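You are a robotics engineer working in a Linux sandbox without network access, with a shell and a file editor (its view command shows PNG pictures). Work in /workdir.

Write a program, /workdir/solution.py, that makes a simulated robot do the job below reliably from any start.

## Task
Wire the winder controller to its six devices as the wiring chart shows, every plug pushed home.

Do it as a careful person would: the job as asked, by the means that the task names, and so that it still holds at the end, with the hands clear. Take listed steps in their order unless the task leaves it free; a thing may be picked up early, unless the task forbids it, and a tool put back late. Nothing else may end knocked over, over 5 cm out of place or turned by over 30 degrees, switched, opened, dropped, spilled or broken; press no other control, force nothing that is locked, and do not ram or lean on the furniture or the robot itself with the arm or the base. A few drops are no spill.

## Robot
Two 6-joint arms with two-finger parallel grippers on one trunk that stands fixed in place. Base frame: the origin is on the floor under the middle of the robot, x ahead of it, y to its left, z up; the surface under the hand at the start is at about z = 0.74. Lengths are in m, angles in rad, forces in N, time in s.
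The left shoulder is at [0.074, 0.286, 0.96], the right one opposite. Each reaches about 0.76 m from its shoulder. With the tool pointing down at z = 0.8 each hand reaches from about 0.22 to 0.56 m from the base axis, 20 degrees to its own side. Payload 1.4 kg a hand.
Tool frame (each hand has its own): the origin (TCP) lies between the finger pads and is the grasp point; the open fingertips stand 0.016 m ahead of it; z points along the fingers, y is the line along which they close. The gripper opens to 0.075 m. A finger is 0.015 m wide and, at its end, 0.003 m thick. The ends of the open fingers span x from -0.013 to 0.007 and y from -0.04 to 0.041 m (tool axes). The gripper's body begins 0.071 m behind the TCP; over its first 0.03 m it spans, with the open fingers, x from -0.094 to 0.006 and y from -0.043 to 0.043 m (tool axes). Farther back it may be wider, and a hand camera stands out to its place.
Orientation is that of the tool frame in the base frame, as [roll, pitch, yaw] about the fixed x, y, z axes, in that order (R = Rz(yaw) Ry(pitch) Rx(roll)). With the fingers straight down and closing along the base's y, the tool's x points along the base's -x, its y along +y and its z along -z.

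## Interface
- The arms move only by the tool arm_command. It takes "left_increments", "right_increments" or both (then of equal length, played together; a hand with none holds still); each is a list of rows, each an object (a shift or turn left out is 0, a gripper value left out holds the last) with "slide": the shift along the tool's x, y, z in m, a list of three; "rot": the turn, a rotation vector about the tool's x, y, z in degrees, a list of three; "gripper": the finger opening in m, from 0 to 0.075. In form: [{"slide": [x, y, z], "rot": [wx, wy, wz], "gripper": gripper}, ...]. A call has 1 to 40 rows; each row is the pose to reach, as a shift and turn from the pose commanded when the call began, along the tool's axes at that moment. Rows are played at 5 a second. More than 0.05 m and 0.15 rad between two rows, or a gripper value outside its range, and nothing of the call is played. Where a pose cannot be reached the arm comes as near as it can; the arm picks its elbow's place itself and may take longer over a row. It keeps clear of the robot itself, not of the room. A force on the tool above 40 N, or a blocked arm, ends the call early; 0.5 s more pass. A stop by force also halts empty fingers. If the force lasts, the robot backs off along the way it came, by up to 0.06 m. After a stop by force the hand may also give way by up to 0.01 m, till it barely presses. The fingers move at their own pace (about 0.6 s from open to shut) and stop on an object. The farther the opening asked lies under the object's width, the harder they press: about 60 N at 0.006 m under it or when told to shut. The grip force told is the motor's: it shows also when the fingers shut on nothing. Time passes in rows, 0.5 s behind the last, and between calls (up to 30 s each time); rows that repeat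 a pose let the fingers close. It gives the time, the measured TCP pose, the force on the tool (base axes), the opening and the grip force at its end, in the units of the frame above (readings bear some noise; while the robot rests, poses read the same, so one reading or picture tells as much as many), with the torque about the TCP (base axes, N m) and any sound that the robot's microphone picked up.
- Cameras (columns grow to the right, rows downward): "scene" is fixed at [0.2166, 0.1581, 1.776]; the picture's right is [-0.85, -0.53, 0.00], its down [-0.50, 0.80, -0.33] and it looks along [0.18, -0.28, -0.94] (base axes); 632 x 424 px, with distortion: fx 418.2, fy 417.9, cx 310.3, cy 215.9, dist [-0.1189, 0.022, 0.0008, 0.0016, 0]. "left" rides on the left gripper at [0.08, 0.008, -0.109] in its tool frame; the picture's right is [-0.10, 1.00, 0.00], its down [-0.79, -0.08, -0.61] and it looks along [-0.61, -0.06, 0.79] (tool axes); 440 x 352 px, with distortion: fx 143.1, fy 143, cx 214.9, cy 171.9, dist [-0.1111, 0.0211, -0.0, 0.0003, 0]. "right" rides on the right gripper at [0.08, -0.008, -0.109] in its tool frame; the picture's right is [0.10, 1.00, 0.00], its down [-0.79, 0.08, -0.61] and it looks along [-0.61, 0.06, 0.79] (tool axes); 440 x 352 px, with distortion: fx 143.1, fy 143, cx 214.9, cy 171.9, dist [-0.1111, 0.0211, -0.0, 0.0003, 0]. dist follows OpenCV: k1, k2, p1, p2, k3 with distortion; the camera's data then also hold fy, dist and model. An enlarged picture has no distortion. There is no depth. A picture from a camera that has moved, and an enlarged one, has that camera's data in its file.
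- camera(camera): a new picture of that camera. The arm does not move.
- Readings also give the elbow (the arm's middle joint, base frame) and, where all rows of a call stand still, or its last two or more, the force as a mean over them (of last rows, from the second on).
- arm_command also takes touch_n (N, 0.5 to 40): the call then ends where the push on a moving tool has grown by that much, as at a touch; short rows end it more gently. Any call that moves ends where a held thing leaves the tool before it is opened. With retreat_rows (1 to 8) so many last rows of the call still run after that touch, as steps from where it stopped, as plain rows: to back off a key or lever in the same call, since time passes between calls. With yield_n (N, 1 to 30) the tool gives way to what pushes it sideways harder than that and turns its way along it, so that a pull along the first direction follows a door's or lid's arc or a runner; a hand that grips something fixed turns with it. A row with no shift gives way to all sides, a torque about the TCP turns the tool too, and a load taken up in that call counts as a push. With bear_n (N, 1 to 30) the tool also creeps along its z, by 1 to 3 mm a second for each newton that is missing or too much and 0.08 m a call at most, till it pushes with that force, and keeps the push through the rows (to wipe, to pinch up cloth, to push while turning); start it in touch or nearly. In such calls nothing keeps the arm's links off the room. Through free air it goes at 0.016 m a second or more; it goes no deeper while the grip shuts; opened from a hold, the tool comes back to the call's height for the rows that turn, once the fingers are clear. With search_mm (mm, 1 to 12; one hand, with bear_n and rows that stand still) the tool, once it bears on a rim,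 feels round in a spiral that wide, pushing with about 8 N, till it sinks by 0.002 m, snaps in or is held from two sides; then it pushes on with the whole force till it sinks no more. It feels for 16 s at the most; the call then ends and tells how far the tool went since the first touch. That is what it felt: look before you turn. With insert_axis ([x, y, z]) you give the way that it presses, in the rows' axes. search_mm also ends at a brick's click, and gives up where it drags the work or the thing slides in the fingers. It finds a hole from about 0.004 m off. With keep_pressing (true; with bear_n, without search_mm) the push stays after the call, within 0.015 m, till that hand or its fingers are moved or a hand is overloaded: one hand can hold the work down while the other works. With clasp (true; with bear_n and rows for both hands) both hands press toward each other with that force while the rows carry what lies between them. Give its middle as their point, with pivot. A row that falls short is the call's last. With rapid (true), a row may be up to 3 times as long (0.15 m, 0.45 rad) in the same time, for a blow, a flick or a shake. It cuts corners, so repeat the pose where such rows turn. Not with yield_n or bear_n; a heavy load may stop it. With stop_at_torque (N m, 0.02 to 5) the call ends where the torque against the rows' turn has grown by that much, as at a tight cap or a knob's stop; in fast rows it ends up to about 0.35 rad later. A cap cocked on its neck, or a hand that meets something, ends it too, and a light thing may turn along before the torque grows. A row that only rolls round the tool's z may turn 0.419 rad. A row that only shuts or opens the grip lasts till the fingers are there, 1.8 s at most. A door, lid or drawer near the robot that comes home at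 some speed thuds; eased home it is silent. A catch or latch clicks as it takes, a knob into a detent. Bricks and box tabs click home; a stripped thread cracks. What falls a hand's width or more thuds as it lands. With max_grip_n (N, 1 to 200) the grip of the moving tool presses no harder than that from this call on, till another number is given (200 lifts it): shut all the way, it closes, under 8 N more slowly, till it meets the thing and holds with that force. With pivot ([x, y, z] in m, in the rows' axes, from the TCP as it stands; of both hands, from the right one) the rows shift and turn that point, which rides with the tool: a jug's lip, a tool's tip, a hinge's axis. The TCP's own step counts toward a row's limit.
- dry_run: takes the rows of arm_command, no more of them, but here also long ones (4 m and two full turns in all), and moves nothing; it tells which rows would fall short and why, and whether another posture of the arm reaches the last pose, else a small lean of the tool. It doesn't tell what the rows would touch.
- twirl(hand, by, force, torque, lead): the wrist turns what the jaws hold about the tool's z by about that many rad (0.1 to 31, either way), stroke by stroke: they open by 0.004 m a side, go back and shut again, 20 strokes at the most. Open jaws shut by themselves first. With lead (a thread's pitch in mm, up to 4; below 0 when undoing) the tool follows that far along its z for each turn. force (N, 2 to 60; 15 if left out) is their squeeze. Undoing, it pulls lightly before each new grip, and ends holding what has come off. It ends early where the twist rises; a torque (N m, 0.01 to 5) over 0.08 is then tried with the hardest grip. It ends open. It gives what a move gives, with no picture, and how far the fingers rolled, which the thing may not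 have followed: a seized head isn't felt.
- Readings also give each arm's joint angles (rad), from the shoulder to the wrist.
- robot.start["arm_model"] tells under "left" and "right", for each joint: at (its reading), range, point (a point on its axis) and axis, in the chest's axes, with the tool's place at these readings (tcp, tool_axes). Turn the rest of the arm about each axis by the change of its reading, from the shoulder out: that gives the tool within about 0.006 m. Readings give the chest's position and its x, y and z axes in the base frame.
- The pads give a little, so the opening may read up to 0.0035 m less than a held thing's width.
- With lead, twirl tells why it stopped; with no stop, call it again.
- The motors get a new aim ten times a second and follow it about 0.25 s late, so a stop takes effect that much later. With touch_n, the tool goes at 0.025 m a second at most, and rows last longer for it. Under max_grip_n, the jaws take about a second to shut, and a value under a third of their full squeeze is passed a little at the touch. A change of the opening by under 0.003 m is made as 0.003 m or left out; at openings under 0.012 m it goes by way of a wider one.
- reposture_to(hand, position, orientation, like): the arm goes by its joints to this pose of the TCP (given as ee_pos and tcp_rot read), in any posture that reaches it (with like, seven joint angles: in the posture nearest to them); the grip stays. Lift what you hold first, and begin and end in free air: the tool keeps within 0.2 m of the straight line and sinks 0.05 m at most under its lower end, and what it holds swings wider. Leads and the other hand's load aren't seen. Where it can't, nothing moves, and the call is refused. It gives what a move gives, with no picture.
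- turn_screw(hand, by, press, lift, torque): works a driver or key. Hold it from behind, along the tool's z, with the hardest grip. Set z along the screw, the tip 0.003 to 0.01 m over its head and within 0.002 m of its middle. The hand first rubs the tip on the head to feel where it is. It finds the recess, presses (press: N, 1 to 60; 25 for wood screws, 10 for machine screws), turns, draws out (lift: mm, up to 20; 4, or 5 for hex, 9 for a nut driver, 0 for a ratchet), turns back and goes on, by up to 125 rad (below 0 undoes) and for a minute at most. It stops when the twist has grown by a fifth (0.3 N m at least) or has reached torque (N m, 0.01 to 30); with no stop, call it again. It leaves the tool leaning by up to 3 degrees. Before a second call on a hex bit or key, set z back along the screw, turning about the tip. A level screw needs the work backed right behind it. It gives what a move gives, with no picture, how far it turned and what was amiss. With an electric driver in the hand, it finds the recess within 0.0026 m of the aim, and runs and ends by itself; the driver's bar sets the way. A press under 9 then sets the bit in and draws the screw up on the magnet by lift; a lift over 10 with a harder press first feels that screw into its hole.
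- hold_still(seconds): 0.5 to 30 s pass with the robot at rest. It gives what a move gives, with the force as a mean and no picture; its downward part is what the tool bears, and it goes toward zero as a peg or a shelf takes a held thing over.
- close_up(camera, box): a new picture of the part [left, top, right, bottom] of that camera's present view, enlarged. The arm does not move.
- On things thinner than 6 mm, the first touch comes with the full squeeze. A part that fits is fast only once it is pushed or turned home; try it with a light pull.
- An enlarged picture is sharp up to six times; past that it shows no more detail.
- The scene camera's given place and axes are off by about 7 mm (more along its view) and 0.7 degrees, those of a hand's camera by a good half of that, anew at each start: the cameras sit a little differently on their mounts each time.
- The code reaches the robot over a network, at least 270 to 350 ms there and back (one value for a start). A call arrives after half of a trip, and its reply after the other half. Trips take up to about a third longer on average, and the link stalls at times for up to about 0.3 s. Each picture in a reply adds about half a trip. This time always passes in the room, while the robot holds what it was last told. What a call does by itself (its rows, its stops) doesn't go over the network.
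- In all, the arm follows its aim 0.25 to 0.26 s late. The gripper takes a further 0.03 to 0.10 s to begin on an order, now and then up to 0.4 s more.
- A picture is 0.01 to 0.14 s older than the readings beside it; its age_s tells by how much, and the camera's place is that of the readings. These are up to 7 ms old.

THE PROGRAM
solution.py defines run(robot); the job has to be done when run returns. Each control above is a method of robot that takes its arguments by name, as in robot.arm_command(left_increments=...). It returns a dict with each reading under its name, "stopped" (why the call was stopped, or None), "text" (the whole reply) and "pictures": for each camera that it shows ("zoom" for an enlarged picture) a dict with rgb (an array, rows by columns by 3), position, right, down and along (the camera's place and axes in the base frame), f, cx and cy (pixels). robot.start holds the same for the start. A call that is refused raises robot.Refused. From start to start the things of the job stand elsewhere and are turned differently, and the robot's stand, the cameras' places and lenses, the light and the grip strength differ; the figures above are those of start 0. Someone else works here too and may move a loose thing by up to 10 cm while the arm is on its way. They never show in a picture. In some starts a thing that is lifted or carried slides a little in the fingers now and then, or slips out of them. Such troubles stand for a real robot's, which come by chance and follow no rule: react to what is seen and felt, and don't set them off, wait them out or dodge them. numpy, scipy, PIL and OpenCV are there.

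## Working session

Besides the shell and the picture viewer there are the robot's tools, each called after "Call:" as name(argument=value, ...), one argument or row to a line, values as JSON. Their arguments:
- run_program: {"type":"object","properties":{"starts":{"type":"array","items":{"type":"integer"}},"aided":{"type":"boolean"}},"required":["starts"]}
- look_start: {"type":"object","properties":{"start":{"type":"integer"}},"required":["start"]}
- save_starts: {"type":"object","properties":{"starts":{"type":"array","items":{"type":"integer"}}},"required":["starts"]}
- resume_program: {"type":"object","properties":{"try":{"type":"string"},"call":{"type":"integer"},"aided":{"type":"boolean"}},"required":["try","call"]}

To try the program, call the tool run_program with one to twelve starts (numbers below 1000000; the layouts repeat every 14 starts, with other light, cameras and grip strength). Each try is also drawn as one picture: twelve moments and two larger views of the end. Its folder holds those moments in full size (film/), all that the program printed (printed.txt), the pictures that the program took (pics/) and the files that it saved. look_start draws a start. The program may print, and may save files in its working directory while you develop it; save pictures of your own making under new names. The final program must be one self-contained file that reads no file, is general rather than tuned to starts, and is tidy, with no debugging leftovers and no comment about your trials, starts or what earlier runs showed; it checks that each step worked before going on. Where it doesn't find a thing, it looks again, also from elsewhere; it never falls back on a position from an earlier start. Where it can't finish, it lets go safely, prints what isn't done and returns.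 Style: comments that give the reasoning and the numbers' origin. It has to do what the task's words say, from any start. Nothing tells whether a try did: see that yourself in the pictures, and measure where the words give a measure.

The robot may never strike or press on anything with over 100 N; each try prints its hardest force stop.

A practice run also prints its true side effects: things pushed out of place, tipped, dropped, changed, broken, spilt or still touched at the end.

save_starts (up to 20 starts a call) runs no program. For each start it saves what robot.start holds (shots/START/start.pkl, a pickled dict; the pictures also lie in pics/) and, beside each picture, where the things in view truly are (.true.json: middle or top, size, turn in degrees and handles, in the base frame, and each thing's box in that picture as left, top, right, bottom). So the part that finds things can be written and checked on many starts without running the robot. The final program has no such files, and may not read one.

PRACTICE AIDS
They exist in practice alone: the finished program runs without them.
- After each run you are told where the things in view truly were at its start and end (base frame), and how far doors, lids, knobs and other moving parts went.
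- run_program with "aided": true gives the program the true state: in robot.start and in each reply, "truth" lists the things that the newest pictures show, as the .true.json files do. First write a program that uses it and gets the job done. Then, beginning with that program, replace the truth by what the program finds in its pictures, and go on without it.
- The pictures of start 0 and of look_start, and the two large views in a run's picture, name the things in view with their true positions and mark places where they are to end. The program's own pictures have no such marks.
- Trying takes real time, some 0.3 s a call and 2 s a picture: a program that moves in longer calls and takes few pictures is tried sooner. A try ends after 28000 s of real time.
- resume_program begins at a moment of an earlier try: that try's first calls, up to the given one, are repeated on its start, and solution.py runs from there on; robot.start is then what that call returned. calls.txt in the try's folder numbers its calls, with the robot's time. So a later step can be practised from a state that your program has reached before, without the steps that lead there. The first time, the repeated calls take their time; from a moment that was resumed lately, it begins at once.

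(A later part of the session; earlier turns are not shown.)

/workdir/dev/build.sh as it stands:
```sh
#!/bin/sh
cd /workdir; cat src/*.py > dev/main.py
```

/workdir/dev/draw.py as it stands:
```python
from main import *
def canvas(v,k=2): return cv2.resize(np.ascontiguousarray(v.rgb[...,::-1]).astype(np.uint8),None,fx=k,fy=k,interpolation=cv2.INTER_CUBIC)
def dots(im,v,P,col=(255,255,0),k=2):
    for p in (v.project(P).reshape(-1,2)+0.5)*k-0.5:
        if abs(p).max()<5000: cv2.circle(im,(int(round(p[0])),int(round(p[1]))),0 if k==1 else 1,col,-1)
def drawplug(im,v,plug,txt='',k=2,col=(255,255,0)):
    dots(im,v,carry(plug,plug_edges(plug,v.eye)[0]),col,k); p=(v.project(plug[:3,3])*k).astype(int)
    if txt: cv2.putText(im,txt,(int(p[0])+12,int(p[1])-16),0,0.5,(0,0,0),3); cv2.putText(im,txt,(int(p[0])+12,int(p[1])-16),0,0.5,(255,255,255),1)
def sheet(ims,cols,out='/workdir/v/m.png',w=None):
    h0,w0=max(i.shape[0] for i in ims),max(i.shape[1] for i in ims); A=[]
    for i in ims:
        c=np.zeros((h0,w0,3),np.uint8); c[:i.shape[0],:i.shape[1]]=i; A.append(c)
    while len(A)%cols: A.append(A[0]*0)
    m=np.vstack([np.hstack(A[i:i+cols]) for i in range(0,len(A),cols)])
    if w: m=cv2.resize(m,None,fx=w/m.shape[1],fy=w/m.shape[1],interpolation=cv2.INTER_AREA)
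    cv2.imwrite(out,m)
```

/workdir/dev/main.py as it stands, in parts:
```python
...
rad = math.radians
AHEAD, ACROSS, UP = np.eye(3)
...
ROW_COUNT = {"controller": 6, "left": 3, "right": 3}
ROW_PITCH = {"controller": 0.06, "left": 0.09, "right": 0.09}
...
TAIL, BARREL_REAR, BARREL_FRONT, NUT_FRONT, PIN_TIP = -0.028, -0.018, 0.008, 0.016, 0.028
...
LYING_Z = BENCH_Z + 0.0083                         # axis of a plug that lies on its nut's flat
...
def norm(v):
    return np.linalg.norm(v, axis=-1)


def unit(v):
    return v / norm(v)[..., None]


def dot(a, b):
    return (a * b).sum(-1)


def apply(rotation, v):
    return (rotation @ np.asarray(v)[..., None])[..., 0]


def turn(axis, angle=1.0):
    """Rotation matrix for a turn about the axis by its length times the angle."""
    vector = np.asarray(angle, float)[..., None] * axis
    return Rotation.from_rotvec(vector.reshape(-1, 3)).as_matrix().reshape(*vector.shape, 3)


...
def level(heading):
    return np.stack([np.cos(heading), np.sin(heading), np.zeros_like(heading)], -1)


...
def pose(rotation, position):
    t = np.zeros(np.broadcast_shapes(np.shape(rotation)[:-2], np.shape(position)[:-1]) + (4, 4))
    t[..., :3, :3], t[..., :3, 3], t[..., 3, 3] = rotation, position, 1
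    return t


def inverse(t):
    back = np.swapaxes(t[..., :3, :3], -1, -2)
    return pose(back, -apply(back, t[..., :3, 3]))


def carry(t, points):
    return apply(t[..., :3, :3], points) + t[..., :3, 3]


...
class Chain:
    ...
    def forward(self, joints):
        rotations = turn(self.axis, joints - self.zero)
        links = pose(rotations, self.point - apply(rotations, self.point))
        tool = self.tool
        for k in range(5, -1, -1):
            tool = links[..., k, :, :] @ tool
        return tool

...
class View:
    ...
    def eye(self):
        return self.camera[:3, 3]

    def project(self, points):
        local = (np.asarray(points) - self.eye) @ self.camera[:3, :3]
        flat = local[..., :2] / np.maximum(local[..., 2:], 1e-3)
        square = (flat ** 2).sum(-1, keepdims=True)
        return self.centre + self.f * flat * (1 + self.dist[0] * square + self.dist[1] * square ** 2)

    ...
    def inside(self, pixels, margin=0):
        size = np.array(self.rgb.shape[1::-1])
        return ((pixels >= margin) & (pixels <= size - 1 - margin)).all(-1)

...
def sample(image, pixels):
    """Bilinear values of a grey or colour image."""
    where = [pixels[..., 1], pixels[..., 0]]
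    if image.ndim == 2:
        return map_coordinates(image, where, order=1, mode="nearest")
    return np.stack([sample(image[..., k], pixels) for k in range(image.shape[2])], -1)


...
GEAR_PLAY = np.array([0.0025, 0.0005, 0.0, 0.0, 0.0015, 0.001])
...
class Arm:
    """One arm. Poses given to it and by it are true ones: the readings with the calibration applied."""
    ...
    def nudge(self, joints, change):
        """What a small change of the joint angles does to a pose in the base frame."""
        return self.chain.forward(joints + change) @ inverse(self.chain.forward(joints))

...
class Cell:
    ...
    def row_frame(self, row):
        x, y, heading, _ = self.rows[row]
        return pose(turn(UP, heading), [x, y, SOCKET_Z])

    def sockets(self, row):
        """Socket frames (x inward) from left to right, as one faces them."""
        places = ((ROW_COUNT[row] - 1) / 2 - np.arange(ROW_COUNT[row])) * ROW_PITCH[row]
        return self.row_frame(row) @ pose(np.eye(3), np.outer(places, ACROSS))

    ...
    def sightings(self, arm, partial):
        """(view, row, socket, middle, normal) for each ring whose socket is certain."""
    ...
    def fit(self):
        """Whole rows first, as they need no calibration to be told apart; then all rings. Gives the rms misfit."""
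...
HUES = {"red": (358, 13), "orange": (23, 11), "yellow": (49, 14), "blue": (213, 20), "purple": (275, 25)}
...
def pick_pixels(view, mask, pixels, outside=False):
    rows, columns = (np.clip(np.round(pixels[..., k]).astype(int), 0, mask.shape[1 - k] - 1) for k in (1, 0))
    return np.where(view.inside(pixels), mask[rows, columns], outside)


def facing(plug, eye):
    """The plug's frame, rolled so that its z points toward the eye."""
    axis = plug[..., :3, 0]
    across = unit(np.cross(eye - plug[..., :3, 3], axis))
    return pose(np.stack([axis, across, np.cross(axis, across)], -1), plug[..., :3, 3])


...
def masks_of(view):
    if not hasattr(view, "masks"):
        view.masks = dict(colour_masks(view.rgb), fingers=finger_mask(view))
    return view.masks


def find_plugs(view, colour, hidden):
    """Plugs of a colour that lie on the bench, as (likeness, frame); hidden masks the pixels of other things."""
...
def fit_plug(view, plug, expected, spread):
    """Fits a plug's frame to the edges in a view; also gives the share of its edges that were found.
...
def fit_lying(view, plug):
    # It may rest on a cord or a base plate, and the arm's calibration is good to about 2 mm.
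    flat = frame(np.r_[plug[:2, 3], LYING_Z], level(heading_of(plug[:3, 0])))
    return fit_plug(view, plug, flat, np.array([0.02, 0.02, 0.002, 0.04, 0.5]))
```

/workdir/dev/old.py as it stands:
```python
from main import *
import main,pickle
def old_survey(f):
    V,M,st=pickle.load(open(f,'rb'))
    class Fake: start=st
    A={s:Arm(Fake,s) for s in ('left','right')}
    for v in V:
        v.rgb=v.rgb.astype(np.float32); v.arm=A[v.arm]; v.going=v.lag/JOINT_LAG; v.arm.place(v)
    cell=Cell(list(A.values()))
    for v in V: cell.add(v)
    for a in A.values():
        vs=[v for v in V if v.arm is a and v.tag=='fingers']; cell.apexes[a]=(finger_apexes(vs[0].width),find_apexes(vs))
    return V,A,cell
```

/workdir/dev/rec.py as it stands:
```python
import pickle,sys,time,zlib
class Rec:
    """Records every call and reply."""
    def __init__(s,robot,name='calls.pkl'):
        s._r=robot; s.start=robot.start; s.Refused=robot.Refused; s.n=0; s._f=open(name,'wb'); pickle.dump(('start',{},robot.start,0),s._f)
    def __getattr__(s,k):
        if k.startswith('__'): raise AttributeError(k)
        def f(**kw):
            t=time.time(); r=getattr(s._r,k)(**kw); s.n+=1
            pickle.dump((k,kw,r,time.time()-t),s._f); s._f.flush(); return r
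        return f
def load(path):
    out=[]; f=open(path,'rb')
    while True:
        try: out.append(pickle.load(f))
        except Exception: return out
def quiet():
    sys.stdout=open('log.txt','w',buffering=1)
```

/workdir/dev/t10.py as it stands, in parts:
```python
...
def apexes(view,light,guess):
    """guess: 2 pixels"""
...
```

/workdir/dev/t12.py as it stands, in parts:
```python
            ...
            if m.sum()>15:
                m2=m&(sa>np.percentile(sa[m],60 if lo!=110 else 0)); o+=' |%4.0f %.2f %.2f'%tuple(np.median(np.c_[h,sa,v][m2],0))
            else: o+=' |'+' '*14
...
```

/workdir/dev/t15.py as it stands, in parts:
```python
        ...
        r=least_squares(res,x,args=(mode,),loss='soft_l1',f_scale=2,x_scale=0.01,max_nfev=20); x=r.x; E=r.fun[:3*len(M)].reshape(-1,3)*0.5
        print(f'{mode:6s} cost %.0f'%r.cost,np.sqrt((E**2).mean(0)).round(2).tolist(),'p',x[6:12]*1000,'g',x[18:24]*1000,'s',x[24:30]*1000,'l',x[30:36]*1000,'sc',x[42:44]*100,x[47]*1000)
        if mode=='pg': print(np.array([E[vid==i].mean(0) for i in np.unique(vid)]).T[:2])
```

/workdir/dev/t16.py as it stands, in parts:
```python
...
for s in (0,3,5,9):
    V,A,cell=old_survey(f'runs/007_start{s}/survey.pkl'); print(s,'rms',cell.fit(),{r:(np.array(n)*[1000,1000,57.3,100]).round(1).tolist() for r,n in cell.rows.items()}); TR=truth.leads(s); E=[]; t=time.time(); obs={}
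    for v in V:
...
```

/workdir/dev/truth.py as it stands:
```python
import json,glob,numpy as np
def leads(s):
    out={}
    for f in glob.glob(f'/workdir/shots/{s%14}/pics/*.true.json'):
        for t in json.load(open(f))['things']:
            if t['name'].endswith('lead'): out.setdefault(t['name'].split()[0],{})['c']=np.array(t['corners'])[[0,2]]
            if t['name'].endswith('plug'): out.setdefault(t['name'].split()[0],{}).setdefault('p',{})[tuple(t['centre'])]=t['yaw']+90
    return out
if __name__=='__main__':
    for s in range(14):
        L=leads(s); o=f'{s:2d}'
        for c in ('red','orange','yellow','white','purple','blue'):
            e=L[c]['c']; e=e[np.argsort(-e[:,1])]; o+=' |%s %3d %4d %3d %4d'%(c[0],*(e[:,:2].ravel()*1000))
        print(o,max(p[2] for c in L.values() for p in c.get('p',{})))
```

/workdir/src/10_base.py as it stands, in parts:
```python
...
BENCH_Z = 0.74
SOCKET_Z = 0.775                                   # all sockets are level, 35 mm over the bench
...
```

View /workdir/v/m.png

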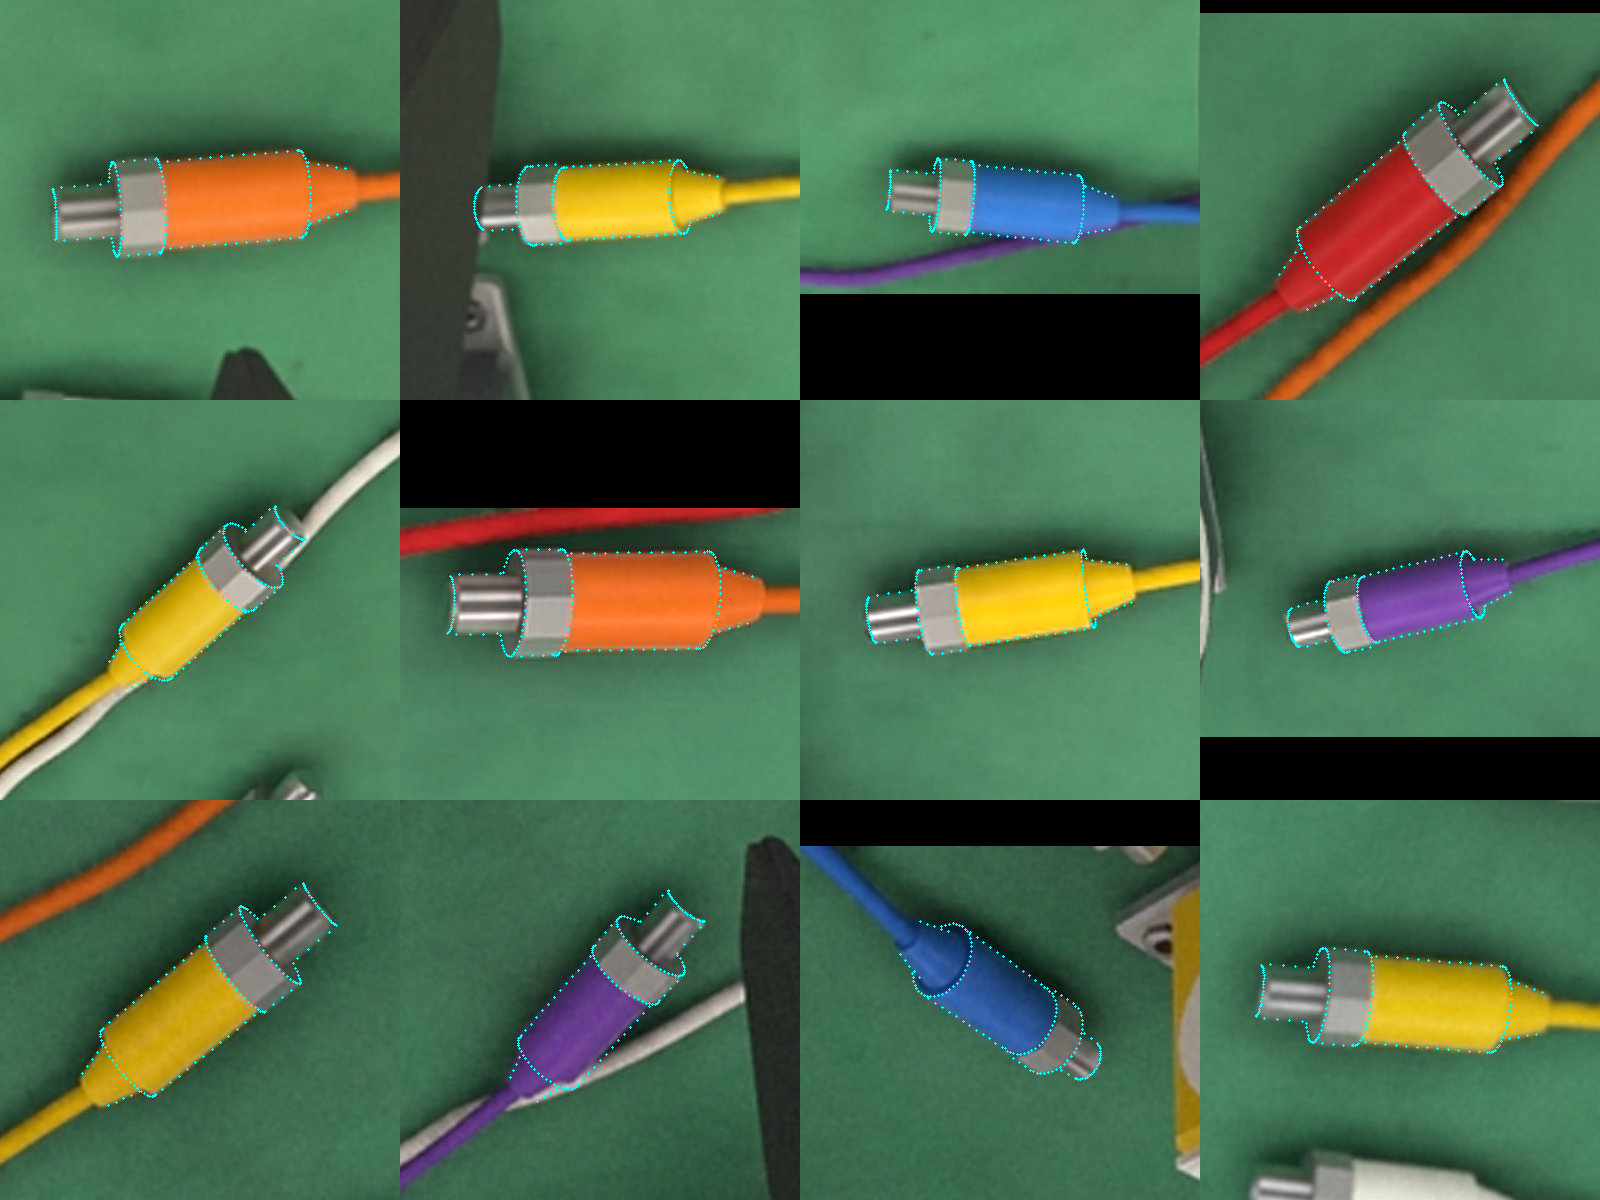

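```bash
cd /workdir; python3 dev/t16.py 0.783; cat > dev/t17.py <<'E'
import sys,pickle,time,glob; sys.path.insert(0,'dev')
from old import *
from draw import *
import truth,main
np.set_printoptions(precision=2,suppress=True,linewidth=170)
main.SOCKET_Z=0.783; acc=[]; ims=[]
for s in (0,3,5,9):
    V,A,cell=old_survey(f'runs/007_start{s}/survey.pkl'); cell.fit()
    for v in V:
        if v.tag!='fingers': continue
        for c in HUES:
            for sc,p in find_plugs(v,c,np.zeros(v.rgb.shape[:2],bool)):
                if sc<0.95: continue
                q,share=fit_lying(v,p); F=facing(q,v.eye); e=unit(carry(inverse(F),v.eye))
                if abs(e[0])<0.22:
                    xs=np.arange(-34,34,.1)/1000; ys=np.arange(-12,12,.1)/1000; G=np.stack([*np.meshgrid(xs,ys),0*np.meshgrid(xs,ys)[0]],-1)
                    im=sample(v.rgb,v.project(carry(F,G)))[...,::-1].astype(np.uint8).copy()
                    for x in (TAIL,BARREL_REAR,BARREL_FRONT,NUT_FRONT,PIN_TIP): im[::6,int(round((x+.034)*1e4))]=255
                    for y in (8,4.9,8.7): im[[int(120+y*10),int(120-y*10)],::6]=255
                    cv2.putText(im,'%.1f %.2f'%((q[2,3]-LYING_Z)*1000,e[0]),(5,20),0,0.6,(255,255,255),1); ims.append(im)
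sheet(ims[:8],2)
E
python3 dev/t17.py
```

```text
0 rms 0.959159603902156 {'right': [416.6, -446.0, -90.2, 0.5], 'controller': [564.2, -104.8, -0.7, -0.8], 'left': [422.2, 238.1, 89.2, -0.4]}
33 [-5.9 -4.1 -0.  -0.6  0.1  7.7 -0.6  0.4] [3.2 4.1 1.5 0.7 1.  0.7 1.3 1.9] 2.325139045715332
  triang [-5.9 -3.8 -0.8  1.4] [2.6 3.2 1.7 0.9]
3 rms 0.9296279060004626 {'right': [363.5, -389.5, -90.1, -0.4], 'controller': [506.9, -46.3, -0.7, -0.4], 'left': [362.1, 294.0, 88.7, -0.8]}
39 [-13.8   2.5  -0.4  -0.2  -0.    7.5  -0.6   0.3] [2.8 3.4 1.1 1.4 1.1 0.7 1.  1.5] 2.451594114303589
  triang [-13.3   2.6  -1.4   2.4] [1.3 2.9 1.  0.7]
5 rms 1.1815111166967684 {'right': [367.8, -407.3, -90.7, 0.8], 'controller': [521.2, -64.5, -1.3, -1.1], 'left': [384.5, 282.2, 88.4, -0.5]}
31 [  1.8 -12.2  -0.2  -1.3   0.2   7.7  -0.5   0.1] [6.8 7.3 1.4 0.7 1.  0.6 1.3 1.9] 1.9984636306762695
  triang [  4.4 -10.4  -0.5   2.4] [4.9 5.7 2.  1.2]
9 rms 1.3898488023871394 {'right': [326.1, -446.1, -89.8, -0.9], 'left': [326.5, 239.8, 88.7, -0.4], 'controller': [470.3, -104.1, -0.3, -0.4]}
19 [ 1.1 -3.3 -0.2 -0.2  0.2  7.7 -0.2  0.1] [1.3 3.2 0.7 1.  1.  0.6 0.4 1. ] 1.8482770919799805
  triang [ 0.2 -4.1  2.   1.5] [0.3 0.2 0.5 0.1]
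```

View /workdir/v/m.png

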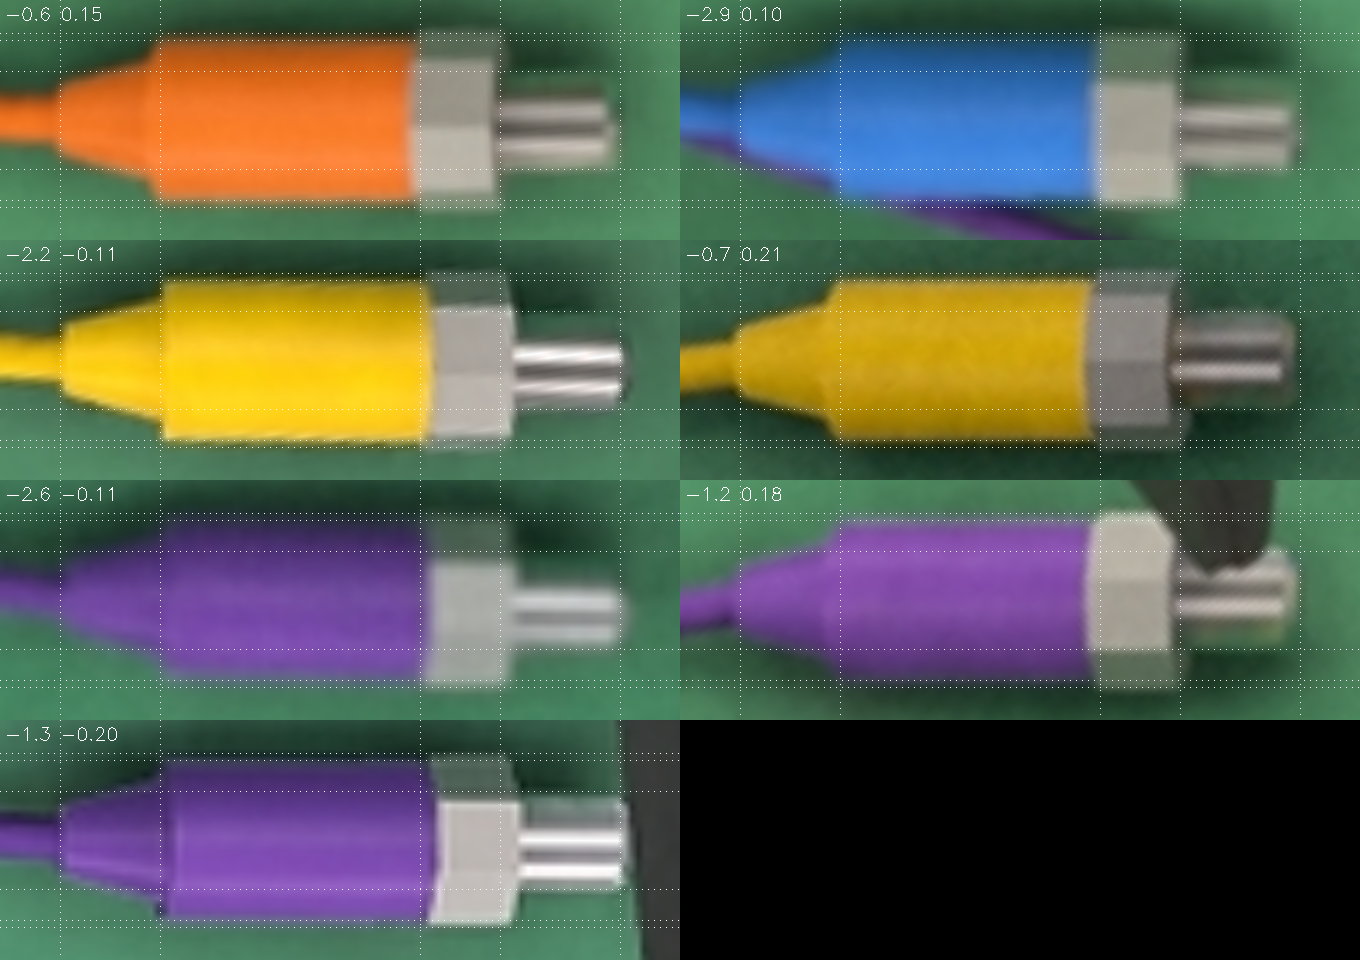

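```bash
cd /workdir; sed -i 's/^SOCKET_Z = 0.775 .*/SOCKET_Z = 0.783                                   # all sockets are level, 43 mm over the bench/' src/10_base.py; sh dev/build.sh; cat > dev/t18.py <<'E'
import sys,pickle,time,glob,itertools; sys.path.insert(0,'dev')
from old import *
from draw import *
def box(im,v,T,lo,hi,col,k=2):
    C=np.array(list(itertools.product(*zip(lo,hi)))); P=carry(T,C)
    if (carry(inverse(v.camera),P)[:,2]<0.03).any(): return
    p=(v.project(P)*k).astype(int)
    for i in range(8):
        for b in (1,2,4):
            if not i&b: cv2.line(im,tuple(map(int,p[i])),tuple(map(int,p[i|b])),col,1)
V,A,cell=old_survey(f'runs/007_start0/survey.pkl'); cell.fit(); ims=[]
for i in (0,2,5,6,14,17):
    v=V[i]; im=canvas(v); T=cell.row_frame('controller'); b=BENCH_Z-SOCKET_Z
    box(im,v,T,(0,-.185,b),(.08,.185,.047),(0,0,255)); box(im,v,T,(0,-.205,b),(.08,.205,b+.003),(255,0,255))
    for r in ('left','right'):
        for S in cell.sockets(r): box(im,v,S,(0,-.027,b),(.06,.027,.03),(0,0,255)); box(im,v,S,(-.008,-.04,b),(.082,.04,b+.008),(255,0,255))
    ims.append(im)
sheet(ims,3,w=1980)
E
python3 dev/t18.py
```

```text
(no output)
```

View /workdir/v/m.png

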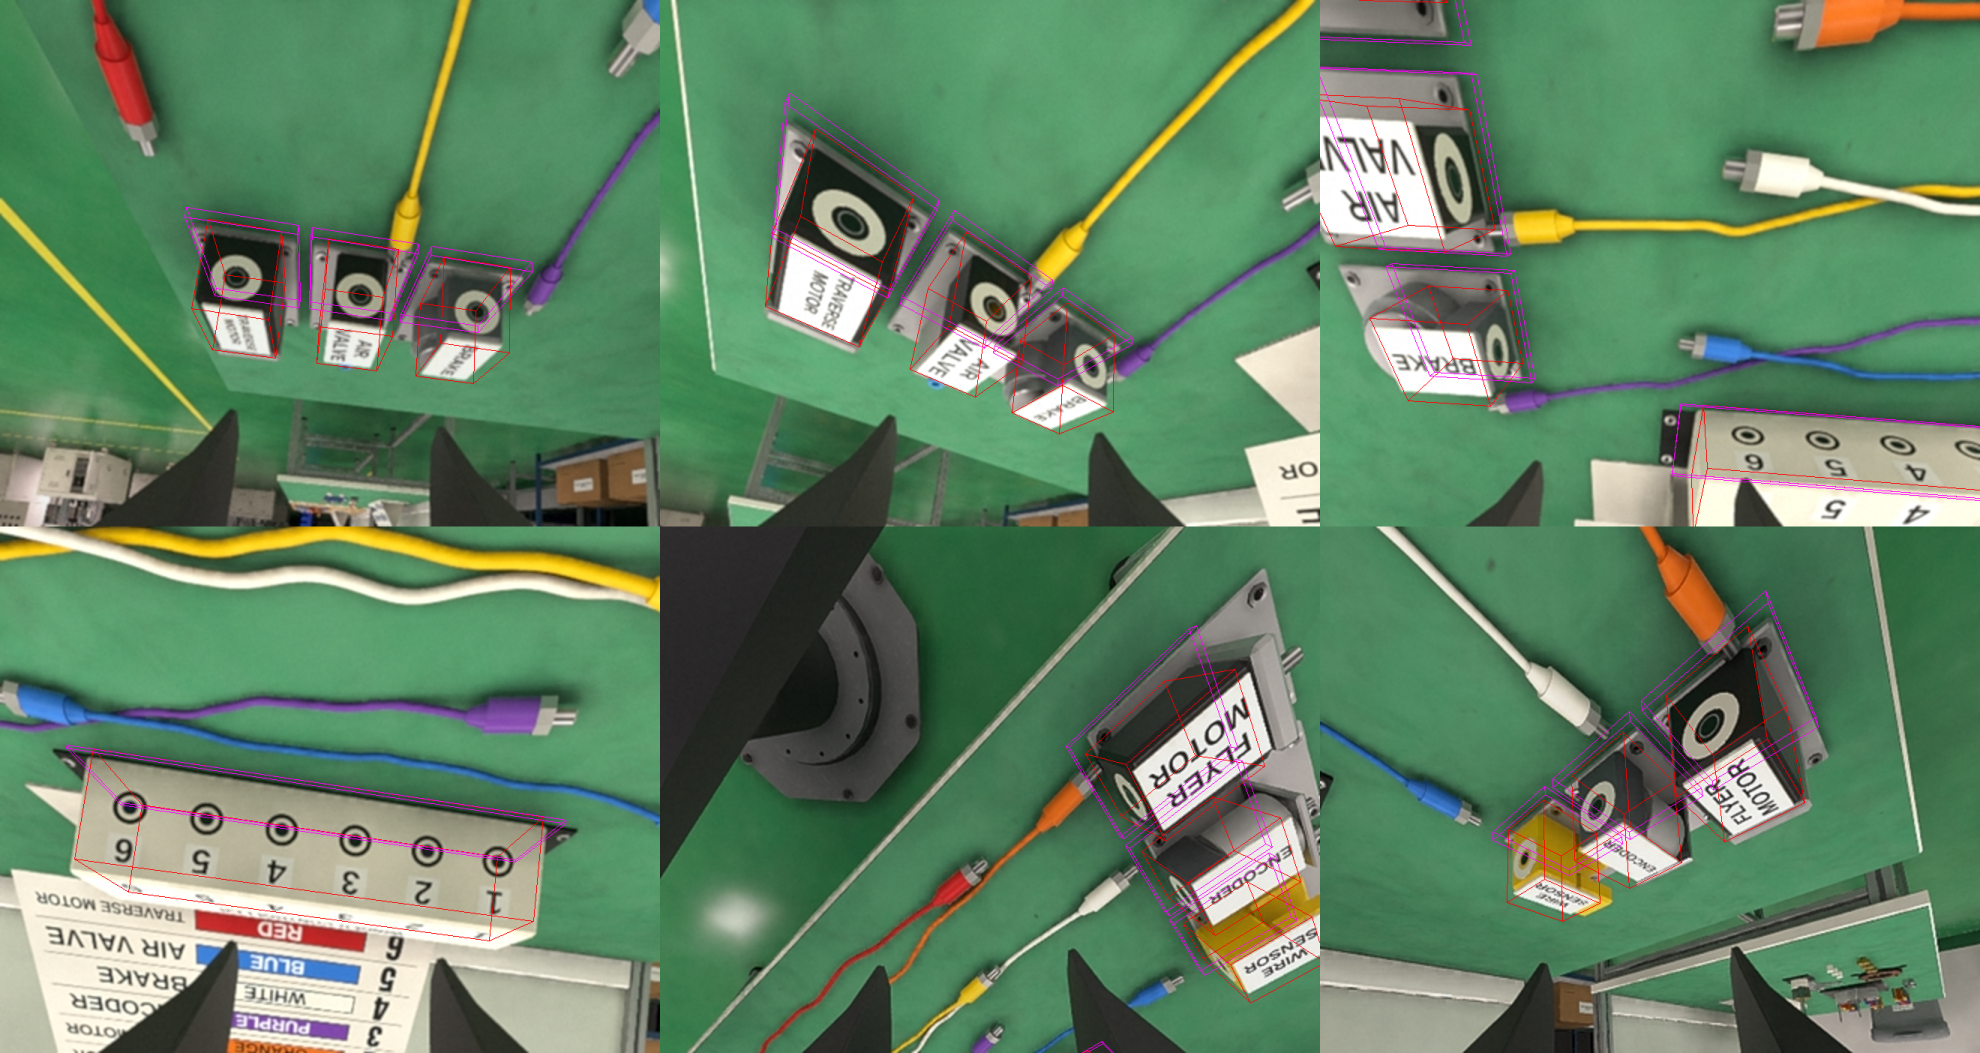

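```bash
cd /workdir; cat > dev/t19.py <<'E'
import sys,pickle,time,glob,itertools; sys.path.insert(0,'dev')
from old import *
from draw import *
import rec
def rect(v,T,ys,zs,x=0):
    Y,Z=np.meshgrid(ys,zs); return sample(v.rgb,v.project(carry(T,np.stack([0*Y+x,Y,Z],-1))))[...,::-1].astype(np.uint8).copy()
V,A,cell=old_survey(f'runs/007_start0/survey.pkl'); cell.fit(); T=cell.row_frame('controller')
im=rect(V[6],T,np.arange(230,-230,-1/3)/1000,np.arange(70,-50,-1/3)/1000); im[::30,::5]=(0,0,255); im[::5,::30]=(0,0,255); ims=[im]
ims.append(np.hstack([rect(V[i],S,np.arange(38,-38,-1/3)/1000,np.arange(70,-50,-1/3)/1000) for i,r in ((19,'left'),(0,'right')) for S in cell.sockets(r)])); ims[1][::30,::5]=(0,0,255)
# chart plane: fit by matching two views
for s in (0,3,5,9):
    V,A,cell=old_survey(f'runs/007_start{s}/survey.pkl'); cell.fit(); T=cell.row_frame('controller')
    def P(x): return T@pose(turn(UP,x[2])@turn(ACROSS,x[1]),[x[0],0,0.12])
    def cost(x):
        c=0
        for i,j in ((8,15),(8,7)):
            Y,Z=np.meshgrid(np.arange(150,-150,-3)/1000,np.arange(60,-50,-2)/1000); G=carry(P(x),np.stack([0*Y,Y,Z],-1)); pa,pb=V[i].project(G),V[j].project(G)
            ok=V[i].inside(pa)&V[j].inside(pb)&~pick_pixels(V[j],masks_of(V[j])['fingers'],pb)
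            c+=np.abs(sample(V[i].rgb,pa)-sample(V[j].rgb,pb))[ok].mean() if ok.sum()>500 else 100
        return c
    from scipy.optimize import minimize
    x=min(((a,b,0) for a in np.arange(.14,.28,.006) for b in np.radians([10,20,30,40])),key=cost); x=minimize(cost,x,method='Nelder-Mead',options=dict(maxfev=150,initial_simplex=np.r_[[x],x+np.diag([.004,.08,.04])])).x
    print(s,x[0],np.degrees(x[1:]),cost(x))
    if s in (0,9): im=rect(V[8],P(x),np.arange(230,-230,-2/3)/1000,np.arange(200,-100,-2/3)/1000); im[::75,::5]=(0,0,255); im[::5,45::75]=(0,0,255); ims.append(im)
cv2.imwrite('v/m.png',np.vstack([ims[0][:,:1368],ims[1][:,:1368],np.hstack(ims[2:])[:,:1368]]))
E
python3 dev/t19.py
```

```text
0 0.12330322373148733 [30.95582999 -1.91827378] 109.77211
3 0.19364840718076853 [ 43.60948532 -19.79042792] 130.3387
5 0.16800974835569918 [29.81473975 12.18079297] 120.579216
9 0.19522238050914353 [20.06053424 10.87159704] 149.46515
```

View /workdir/v/m.png

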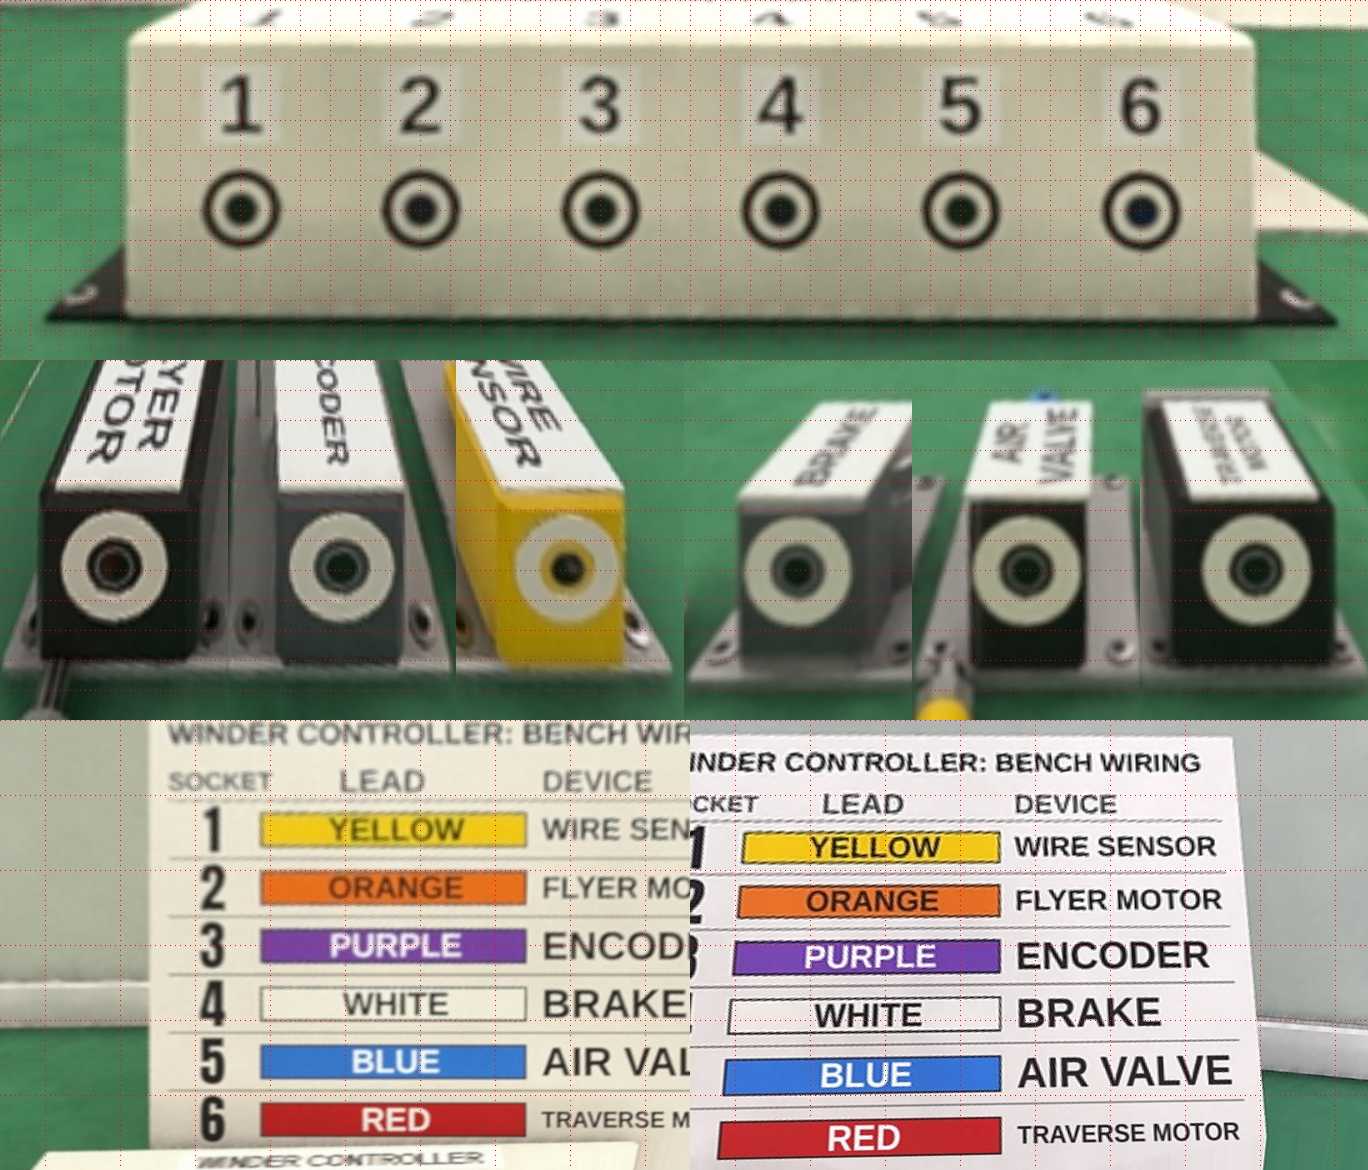

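```bash
cd /workdir; cat > dev/t20.py <<'E'
import sys,pickle,time,glob; sys.path.insert(0,'dev')
from old import *
import truth
np.set_printoptions(precision=1,suppress=True,linewidth=210)
D=[]
for s in (0,3,5,9):
    V,A,cell=old_survey(f'runs/007_start{s}/survey.pkl'); cell.fit(); TR=truth.leads(s); obs={}
    for a in A.values():
        o=[(v.stated,v.joints,v.going,row,k,m,n,np.zeros(3)) for v,row,k,m,n in cell.sightings(a,True)]
        for v in V:
            if v.arm is not a: continue
            for c in HUES:
                for sc,p in find_plugs(v,c,np.zeros(v.rgb.shape[:2],bool)):
                    if sc<0.9: continue
                    q,share=fit_plug(v,p,p,np.array([.02,.02,.02,.03,.5]))
                    for P,h in TR[c].get('p',{}).items():
                        if norm(q[:3,3]-P)<0.04 and share>0.65: L=inverse(v.camera)@q; o.append((v.stated,v.joints,v.going,'plug',0,L[:3,3],L[:3,0],np.array([*P[:2],P[2]+0.0003])))
        obs[a.side]=[np.array(x) for x in zip(*o)]
    D.append((s,pickle.load(open(f'runs/007_start{s}/survey.pkl','rb'))[2],obs,cell.rows,{a.side:x for a,x in cell.apexes.items()}))
pickle.dump(D,open('v/obs.pkl','wb'))
E
python3 dev/t20.py; cat > dev/t21.py <<'E'
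import sys,pickle,time,glob; sys.path.insert(0,'dev')
from main import *
np.set_printoptions(precision=1,suppress=True,linewidth=210)
for s,st,obs,rows,apx in pickle.load(open('v/obs.pkl','rb')):
    class Fake: start=st
    A={k:Arm(Fake,k) for k in obs}; keys=list(rows); TQ={}
    for k,a in A.items():
        Q=obs[k][1]; p=carry(a.chain.forward(Q),[-0.04,0,-0.1]); TQ[k]=np.stack([(carry(a.nudge(Q,np.eye(6)[j]*1e-4),p)-p)[:,2]*1e4 for j in range(6)],1)
    N=30
    def res(x,mode,show=False):
        R=x[2*N:2*N+12].reshape(3,4); z=x[-1]+0.78; out=[R[:,3]/0.01]; rep=[]
        for (k,a),e in zip(A.items(),x[:2*N].reshape(2,N)):
            stated,Q,G,row,i,M,Nn,P=obs[k]; dq=e[:6]-GEAR_PLAY*G
            if 'g' in mode: dq=dq-e[12:18]*TQ[k]
            if 's' in mode: dq=dq-e[18:24]*np.tanh(TQ[k]/0.005)
            me=pose(turn(e[6:9]),e[9:12]); cam=a.nudge(Q,dq)@stated@me
            if 'b' in mode: c=a.chain.point[0]; B=turn(e[24:27]); cam=pose(B,c-B@c+e[27:30])@cam
            pl=row=='plug'; rr=np.array([R[keys.index(r)] if r!='plug' else np.zeros(4) for r in row]); off=np.array([((ROW_COUNT[r]-1)/2-j)*ROW_PITCH[r] if r!='plug' else 0 for r,j in zip(row,i)])
            W=np.where(pl[:,None],P,np.c_[rr[:,:2],0*off+z]+off[:,None]*level(rr[:,2]+np.pi/2))
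            miss=carry(inverse(cam),W)-M*(1+rr[:,3:]); u=unit(M); m=(miss-np.where(pl,0.85,0.75)[:,None]*u*dot(u,miss)[:,None])
            out+=[(m/np.where(pl,0.0008,0.0005)[:,None]).ravel(),(np.cross(apply(cam[:,:3,:3],Nn),level(rr[:,2]))[~pl]/rad(2)).ravel(),((unit(carry(inverse(a.mount@me),apx[k][0]))-apx[k][1])/0.001).ravel(),e/np.repeat([.04,.005,.004,.08,.005,.01,.003],[6,3,3,6,6,3,3])]
            rep.append((k,m,pl,e))
        if show:
            for k,m,pl,e in rep: print('     ',k[0],'%.2f %.2f'%(np.sqrt((m[~pl]**2).mean())*1000,np.sqrt((m[pl]**2).mean())*1000),'off',np.degrees(e[:6]),'g',e[12:18]*1000 if 'g' in mode else '','s',e[18:24]*1000 if 's' in mode else '',e[24:]*1000 if 'b' in mode else '')
        return np.concatenate(out)
    for mode in ('','g','s','b','gs','gsb'):
        r=least_squares(res,np.r_[np.zeros(2*N),np.ravel(list(rows.values())),0],args=(mode,),loss='soft_l1',f_scale=2,x_scale=0.01,max_nfev=25)
        print(s,mode,'cost %.0f'%r.cost,'z %.1f'%(780+r.x[-1]*1000))
        if mode in ('','gs'): res(r.x,mode,True)
E
python3 dev/t21.py
```

```text
0  cost 332 z 782.6
      l 0.82 1.13 off [ 0.8  0.5 -0.6 -0.1  2.7 -0.5] g  s  
      r 0.96 1.83 off [ 0.6  1.1 -0.2  0.4  2.6 -0.5] g  s  
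0 g cost 232 z 781.2
0 s cost 279 z 781.6
0 b cost 152 z 782.8
0 gs cost 222 z 781.1
      l 0.55 1.00 off [ 0.7 -2.1  0.2 -1.1  2.2 -0.9] g [  0.9  60.   39.8 -15.4 -52.3  -0. ] s [ 0.7 -0.5  0.1  2.8 -0.3 -0. ] 
      r 0.86 1.64 off [ 0.6  0.2 -2.7  0.9  2.4 -0.7] g [  1.5  -0.8 177.  -85.2  75.6   0.2] s [ 1.1  0.1 -0.7  2.2  6.8  0.1] 
0 gsb cost 92 z 782.1
3  cost 610 z 783.0
      l 1.21 2.49 off [ 0.4  0.1  1.9 -0.5  1.4  2.7] g  s  
      r 1.31 2.38 off [-1.   2.9 -1.8  1.8 -1.1 -0.9] g  s  
3 g cost 321 z 781.1
3 s cost 475 z 782.2
3 b cost 295 z 782.2
3 gs cost 303 z 780.9
      l 0.49 1.66 off [-0.2 -1.1  0.4 -0.6  0.3  2.4] g [  -0.8   13.9   93.4  183.5 -100.4    0. ] s [-0.6 -0.3  0.1 -0.4 -0.5  0. ] 
      r 0.71 2.15 off [-1.   1.4 -4.1  2.5 -1.6 -1.6] g [   0.7   25.8  121.3  142.  -152.3    0.3] s [ 0.5  0.4 -0.8 -1.6 14.1  0.3] 
3 gsb cost 107 z 781.9
5  cost 575 z 781.3
      l 1.22 1.39 off [ 0.7 -0.8  1.  -2.4  1.4  0.9] g  s  
      r 1.34 4.23 off [ 0.3  2.6 -2.1  1.   2.1 -7.1] g  s  
5 g cost 554 z 781.1
5 s cost 524 z 781.2
5 b cost 169 z 782.3
5 gs cost 465 z 780.9
      l 1.07 1.06 off [ 0.8 -2.8  2.7 -3.   1.5  1.1] g [  0.1  49.2 -37.5 -33.2  -2.4  -0. ] s [ 0.3 -0.6  0.8  6.1  2.  -0.1] 
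      r 1.10 4.20 off [ 0.3  1.8 -4.2  1.3  2.  -7.3] g [  0.4 -14.7 167.5   7.1   9.8   0.1] s [ 1.4  0.6 -2.  -1.5 10.1  0.4] 
5 gsb cost 280 z 780.9
9  cost 187 z 781.0
      l 0.88 1.00 off [ 0.2  0.4  0.4 -0.9 -0.   1.7] g  s  
      r 0.83 0.99 off [-0.1  0.8 -0.2 -0.8 -0.1 -5. ] g  s  
9 g cost 109 z 781.7
9 s cost 124 z 781.0
9 b cost 88 z 782.1
9 gs cost 77 z 781.9
      l 0.29 0.69 off [ 0.2 -1.9  0.7 -1.  -0.3  1.7] g [  0.1  36.9  53.3 -60.9  33.8   0.1] s [ 0.1 -0.5  0.2  6.4  3.2  0.1] 
      r 0.55 0.85 off [ 0.2 -2.4 -0.1 -1.2 -0.2 -5.1] g [ -0.1  73.5  87.9 -10.8  10.5   0.2] s [-0.1 -0.6 -0.  -0.6  6.4  0.2] 
9 gsb cost 45 z 782.3
```

```bash
cd /workdir; cat > dev/t21.py <<'E'
import sys,pickle,time,glob; sys.path.insert(0,'dev')
from main import *
np.set_printoptions(precision=1,suppress=True,linewidth=210)
def fwd(ch,Q,E):
    rot=turn(ch.axis,Q-ch.zero); links=pose(rot,ch.point-apply(rot,ch.point)); T=ch.tool
    R=turn(E[:,:3]); err=pose(R,ch.point-apply(R,ch.point)+E[:,3:])
    for k in range(5,-1,-1): T=err[k]@links[...,k,:,:]@T
    return T
for s,st,obs,rows,apx in pickle.load(open('v/obs.pkl','rb')):
    class Fake: start=st
    A={k:Arm(Fake,k) for k in obs}; keys=list(rows); TQ={}; B={}
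    for k,a in A.items():
        Q=obs[k][1]; p=carry(a.chain.forward(Q),[-0.04,0,-0.1]); TQ[k]=np.stack([(carry(a.nudge(Q,np.eye(6)[j]*1e-4),p)-p)[:,2]*1e4 for j in range(6)],1); B[k]=inverse(a.chain.forward(Q))@obs[k][0]
    SP=np.r_[np.repeat([.04,.005,.004,.08],[6,3,3,6]),[.015]*3,[.005]*3,np.tile([.004]*3+[.001]*3,5)]; N=len(SP)
    def res(y,mode,show=False):
        x=x0.copy(); x[free]=y
        R=x[2*N:2*N+12].reshape(3,4); z=x[-1]+0.78; out=[R[:,3]/0.01]; rep=[]
        for (k,a),e in zip(A.items(),x[:2*N].reshape(2,N)):
            stated,Q,G,row,i,M,Nn,P=obs[k]; dq=e[:6]-GEAR_PLAY*G-e[12:18]*TQ[k]
            me=pose(turn(e[6:9]),e[9:12]); cam=fwd(a.chain,Q+dq,e[18:].reshape(6,6))@B[k]@me
            pl=row=='plug'; rr=np.array([R[keys.index(r)] if r!='plug' else np.zeros(4) for r in row]); off=np.array([((ROW_COUNT[r]-1)/2-j)*ROW_PITCH[r] if r!='plug' else 0 for r,j in zip(row,i)])
            W=np.where(pl[:,None],P,np.c_[rr[:,:2],0*off+z]+off[:,None]*level(rr[:,2]+np.pi/2))
            miss=carry(inverse(cam),W)-M*(1+rr[:,3:]); u=unit(M); m=(miss-np.where(pl,0.85,0.75)[:,None]*u*dot(u,miss)[:,None])
            out+=[(m/np.where(pl,0.0008,0.0005)[:,None]).ravel(),(np.cross(apply(cam[:,:3,:3],Nn),level(rr[:,2]))[~pl]/rad(2)).ravel(),((unit(carry(inverse(a.mount@me),apx[k][0]))-apx[k][1])/0.001).ravel(),e/SP]
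            rep.append((k,m,pl,e))
        if show:
            for k,m,pl,e in rep: print('     ',k[0],'%.2f %.2f'%(np.sqrt((m[~pl]**2).mean())*1000,np.sqrt((m[pl]**2).mean())*1000),'off',np.degrees(e[:6]),'g',e[13:17]*1000,'base',e[18:24]*1000)
        return np.concatenate(out)
    for mode in ('gr','gt','grt','rtl','grtl'):
        f=np.zeros(N,bool); f[:12]=1; f[13:17]='g' in mode; f[18:20]='r' in mode; f[21:24]='t' in mode; f[24:]='l' in mode
        x0=np.r_[np.zeros(2*N),np.ravel(list(rows.values())),0]; free=np.r_[f,f,np.ones(13,bool)]
        r=least_squares(res,x0[free],args=(mode,),loss='soft_l1',f_scale=2,x_scale=0.01,max_nfev=20)
        print(s,mode,'cost %.0f'%r.cost,'z %.1f'%(780+r.x[-1]*1000))
        if mode in ('grt',): res(r.x,mode,True)
E
python3 dev/t21.py
```

```text
0 gr cost 248 z 782.9
0 gt cost 275 z 780.4
0 grt cost 285 z 780.5
      l 0.93 1.26 off [ 0.1  0.2 -0.3 -0.1  1.2 -0.4] g [ 6.5 -1.4 -0.4  0.3] base [10.9 -9.3  0.   3.2 -0.3  1.8]
      r 0.91 1.20 off [ 0.4  0.3  0.6  0.6  1.8 -0.3] g [ 2.8  5.   1.7 -0.6] base [-6.4 -7.7  0.   6.2  1.1  0.4]
0 rtl cost 100 z 782.5
0 grtl cost 178 z 782.2
3 gr cost 627 z 784.5
3 gt cost 256 z 782.2
3 grt cost 394 z 782.2
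      l 0.67 1.96 off [-0.1  0.5  0.5  0.5 -0.1  1.2] g [ 6.8  5.5  2.8 -1. ] base [3.7 1.1 0.  5.6 4.2 2.3]
      r 0.65 1.54 off [ 0.2  0.6  0.8  1.2 -1.1 -0.4] g [ 7.2  3.9  0.4 -0.1] base [-3.8 -1.3  0.  12.4 -2.1  4.4]
3 rtl cost 124 z 782.6
3 grtl cost 109 z 782.4
5 gr cost 367 z 783.2
5 gt cost 185 z 781.4
5 grt cost 129 z 781.8
      l 0.38 0.85 off [ 0.5  0.7 -0.1 -3.   1.9  0.7] g [13.9 21.2 39.4 -5.5] base [-12.1 -25.8   0.  -10.7  -0.2  -3.3]
      r 0.53 0.80 off [ 0.3  0.6 -1.   1.8  1.9 -7. ] g [19.4 44.9 48.7 16. ] base [ -0.4 -35.4   0.    6.4   8.7  -9.5]
5 rtl cost 308 z 782.3
5 grtl cost 320 z 782.2
9 gr cost 79 z 782.5
9 gt cost 79 z 782.3
9 grt cost 67 z 782.1
      l 0.29 0.68 off [-0.2  0.   0.8 -2.4 -1.4  1.5] g [21.6 26.9 21.2  5.3] base [  6.9 -15.3   0.   -3.7   4.7   4.1]
      r 0.35 0.54 off [ 0.1 -0.2 -0.2 -0.8 -0.  -5.3] g [25.6 36.  25.3 13.8] base [ -3.  -20.7   0.   -1.9   3.5  -3.7]
9 rtl cost 57 z 781.9
9 grtl cost 40 z 781.9
```

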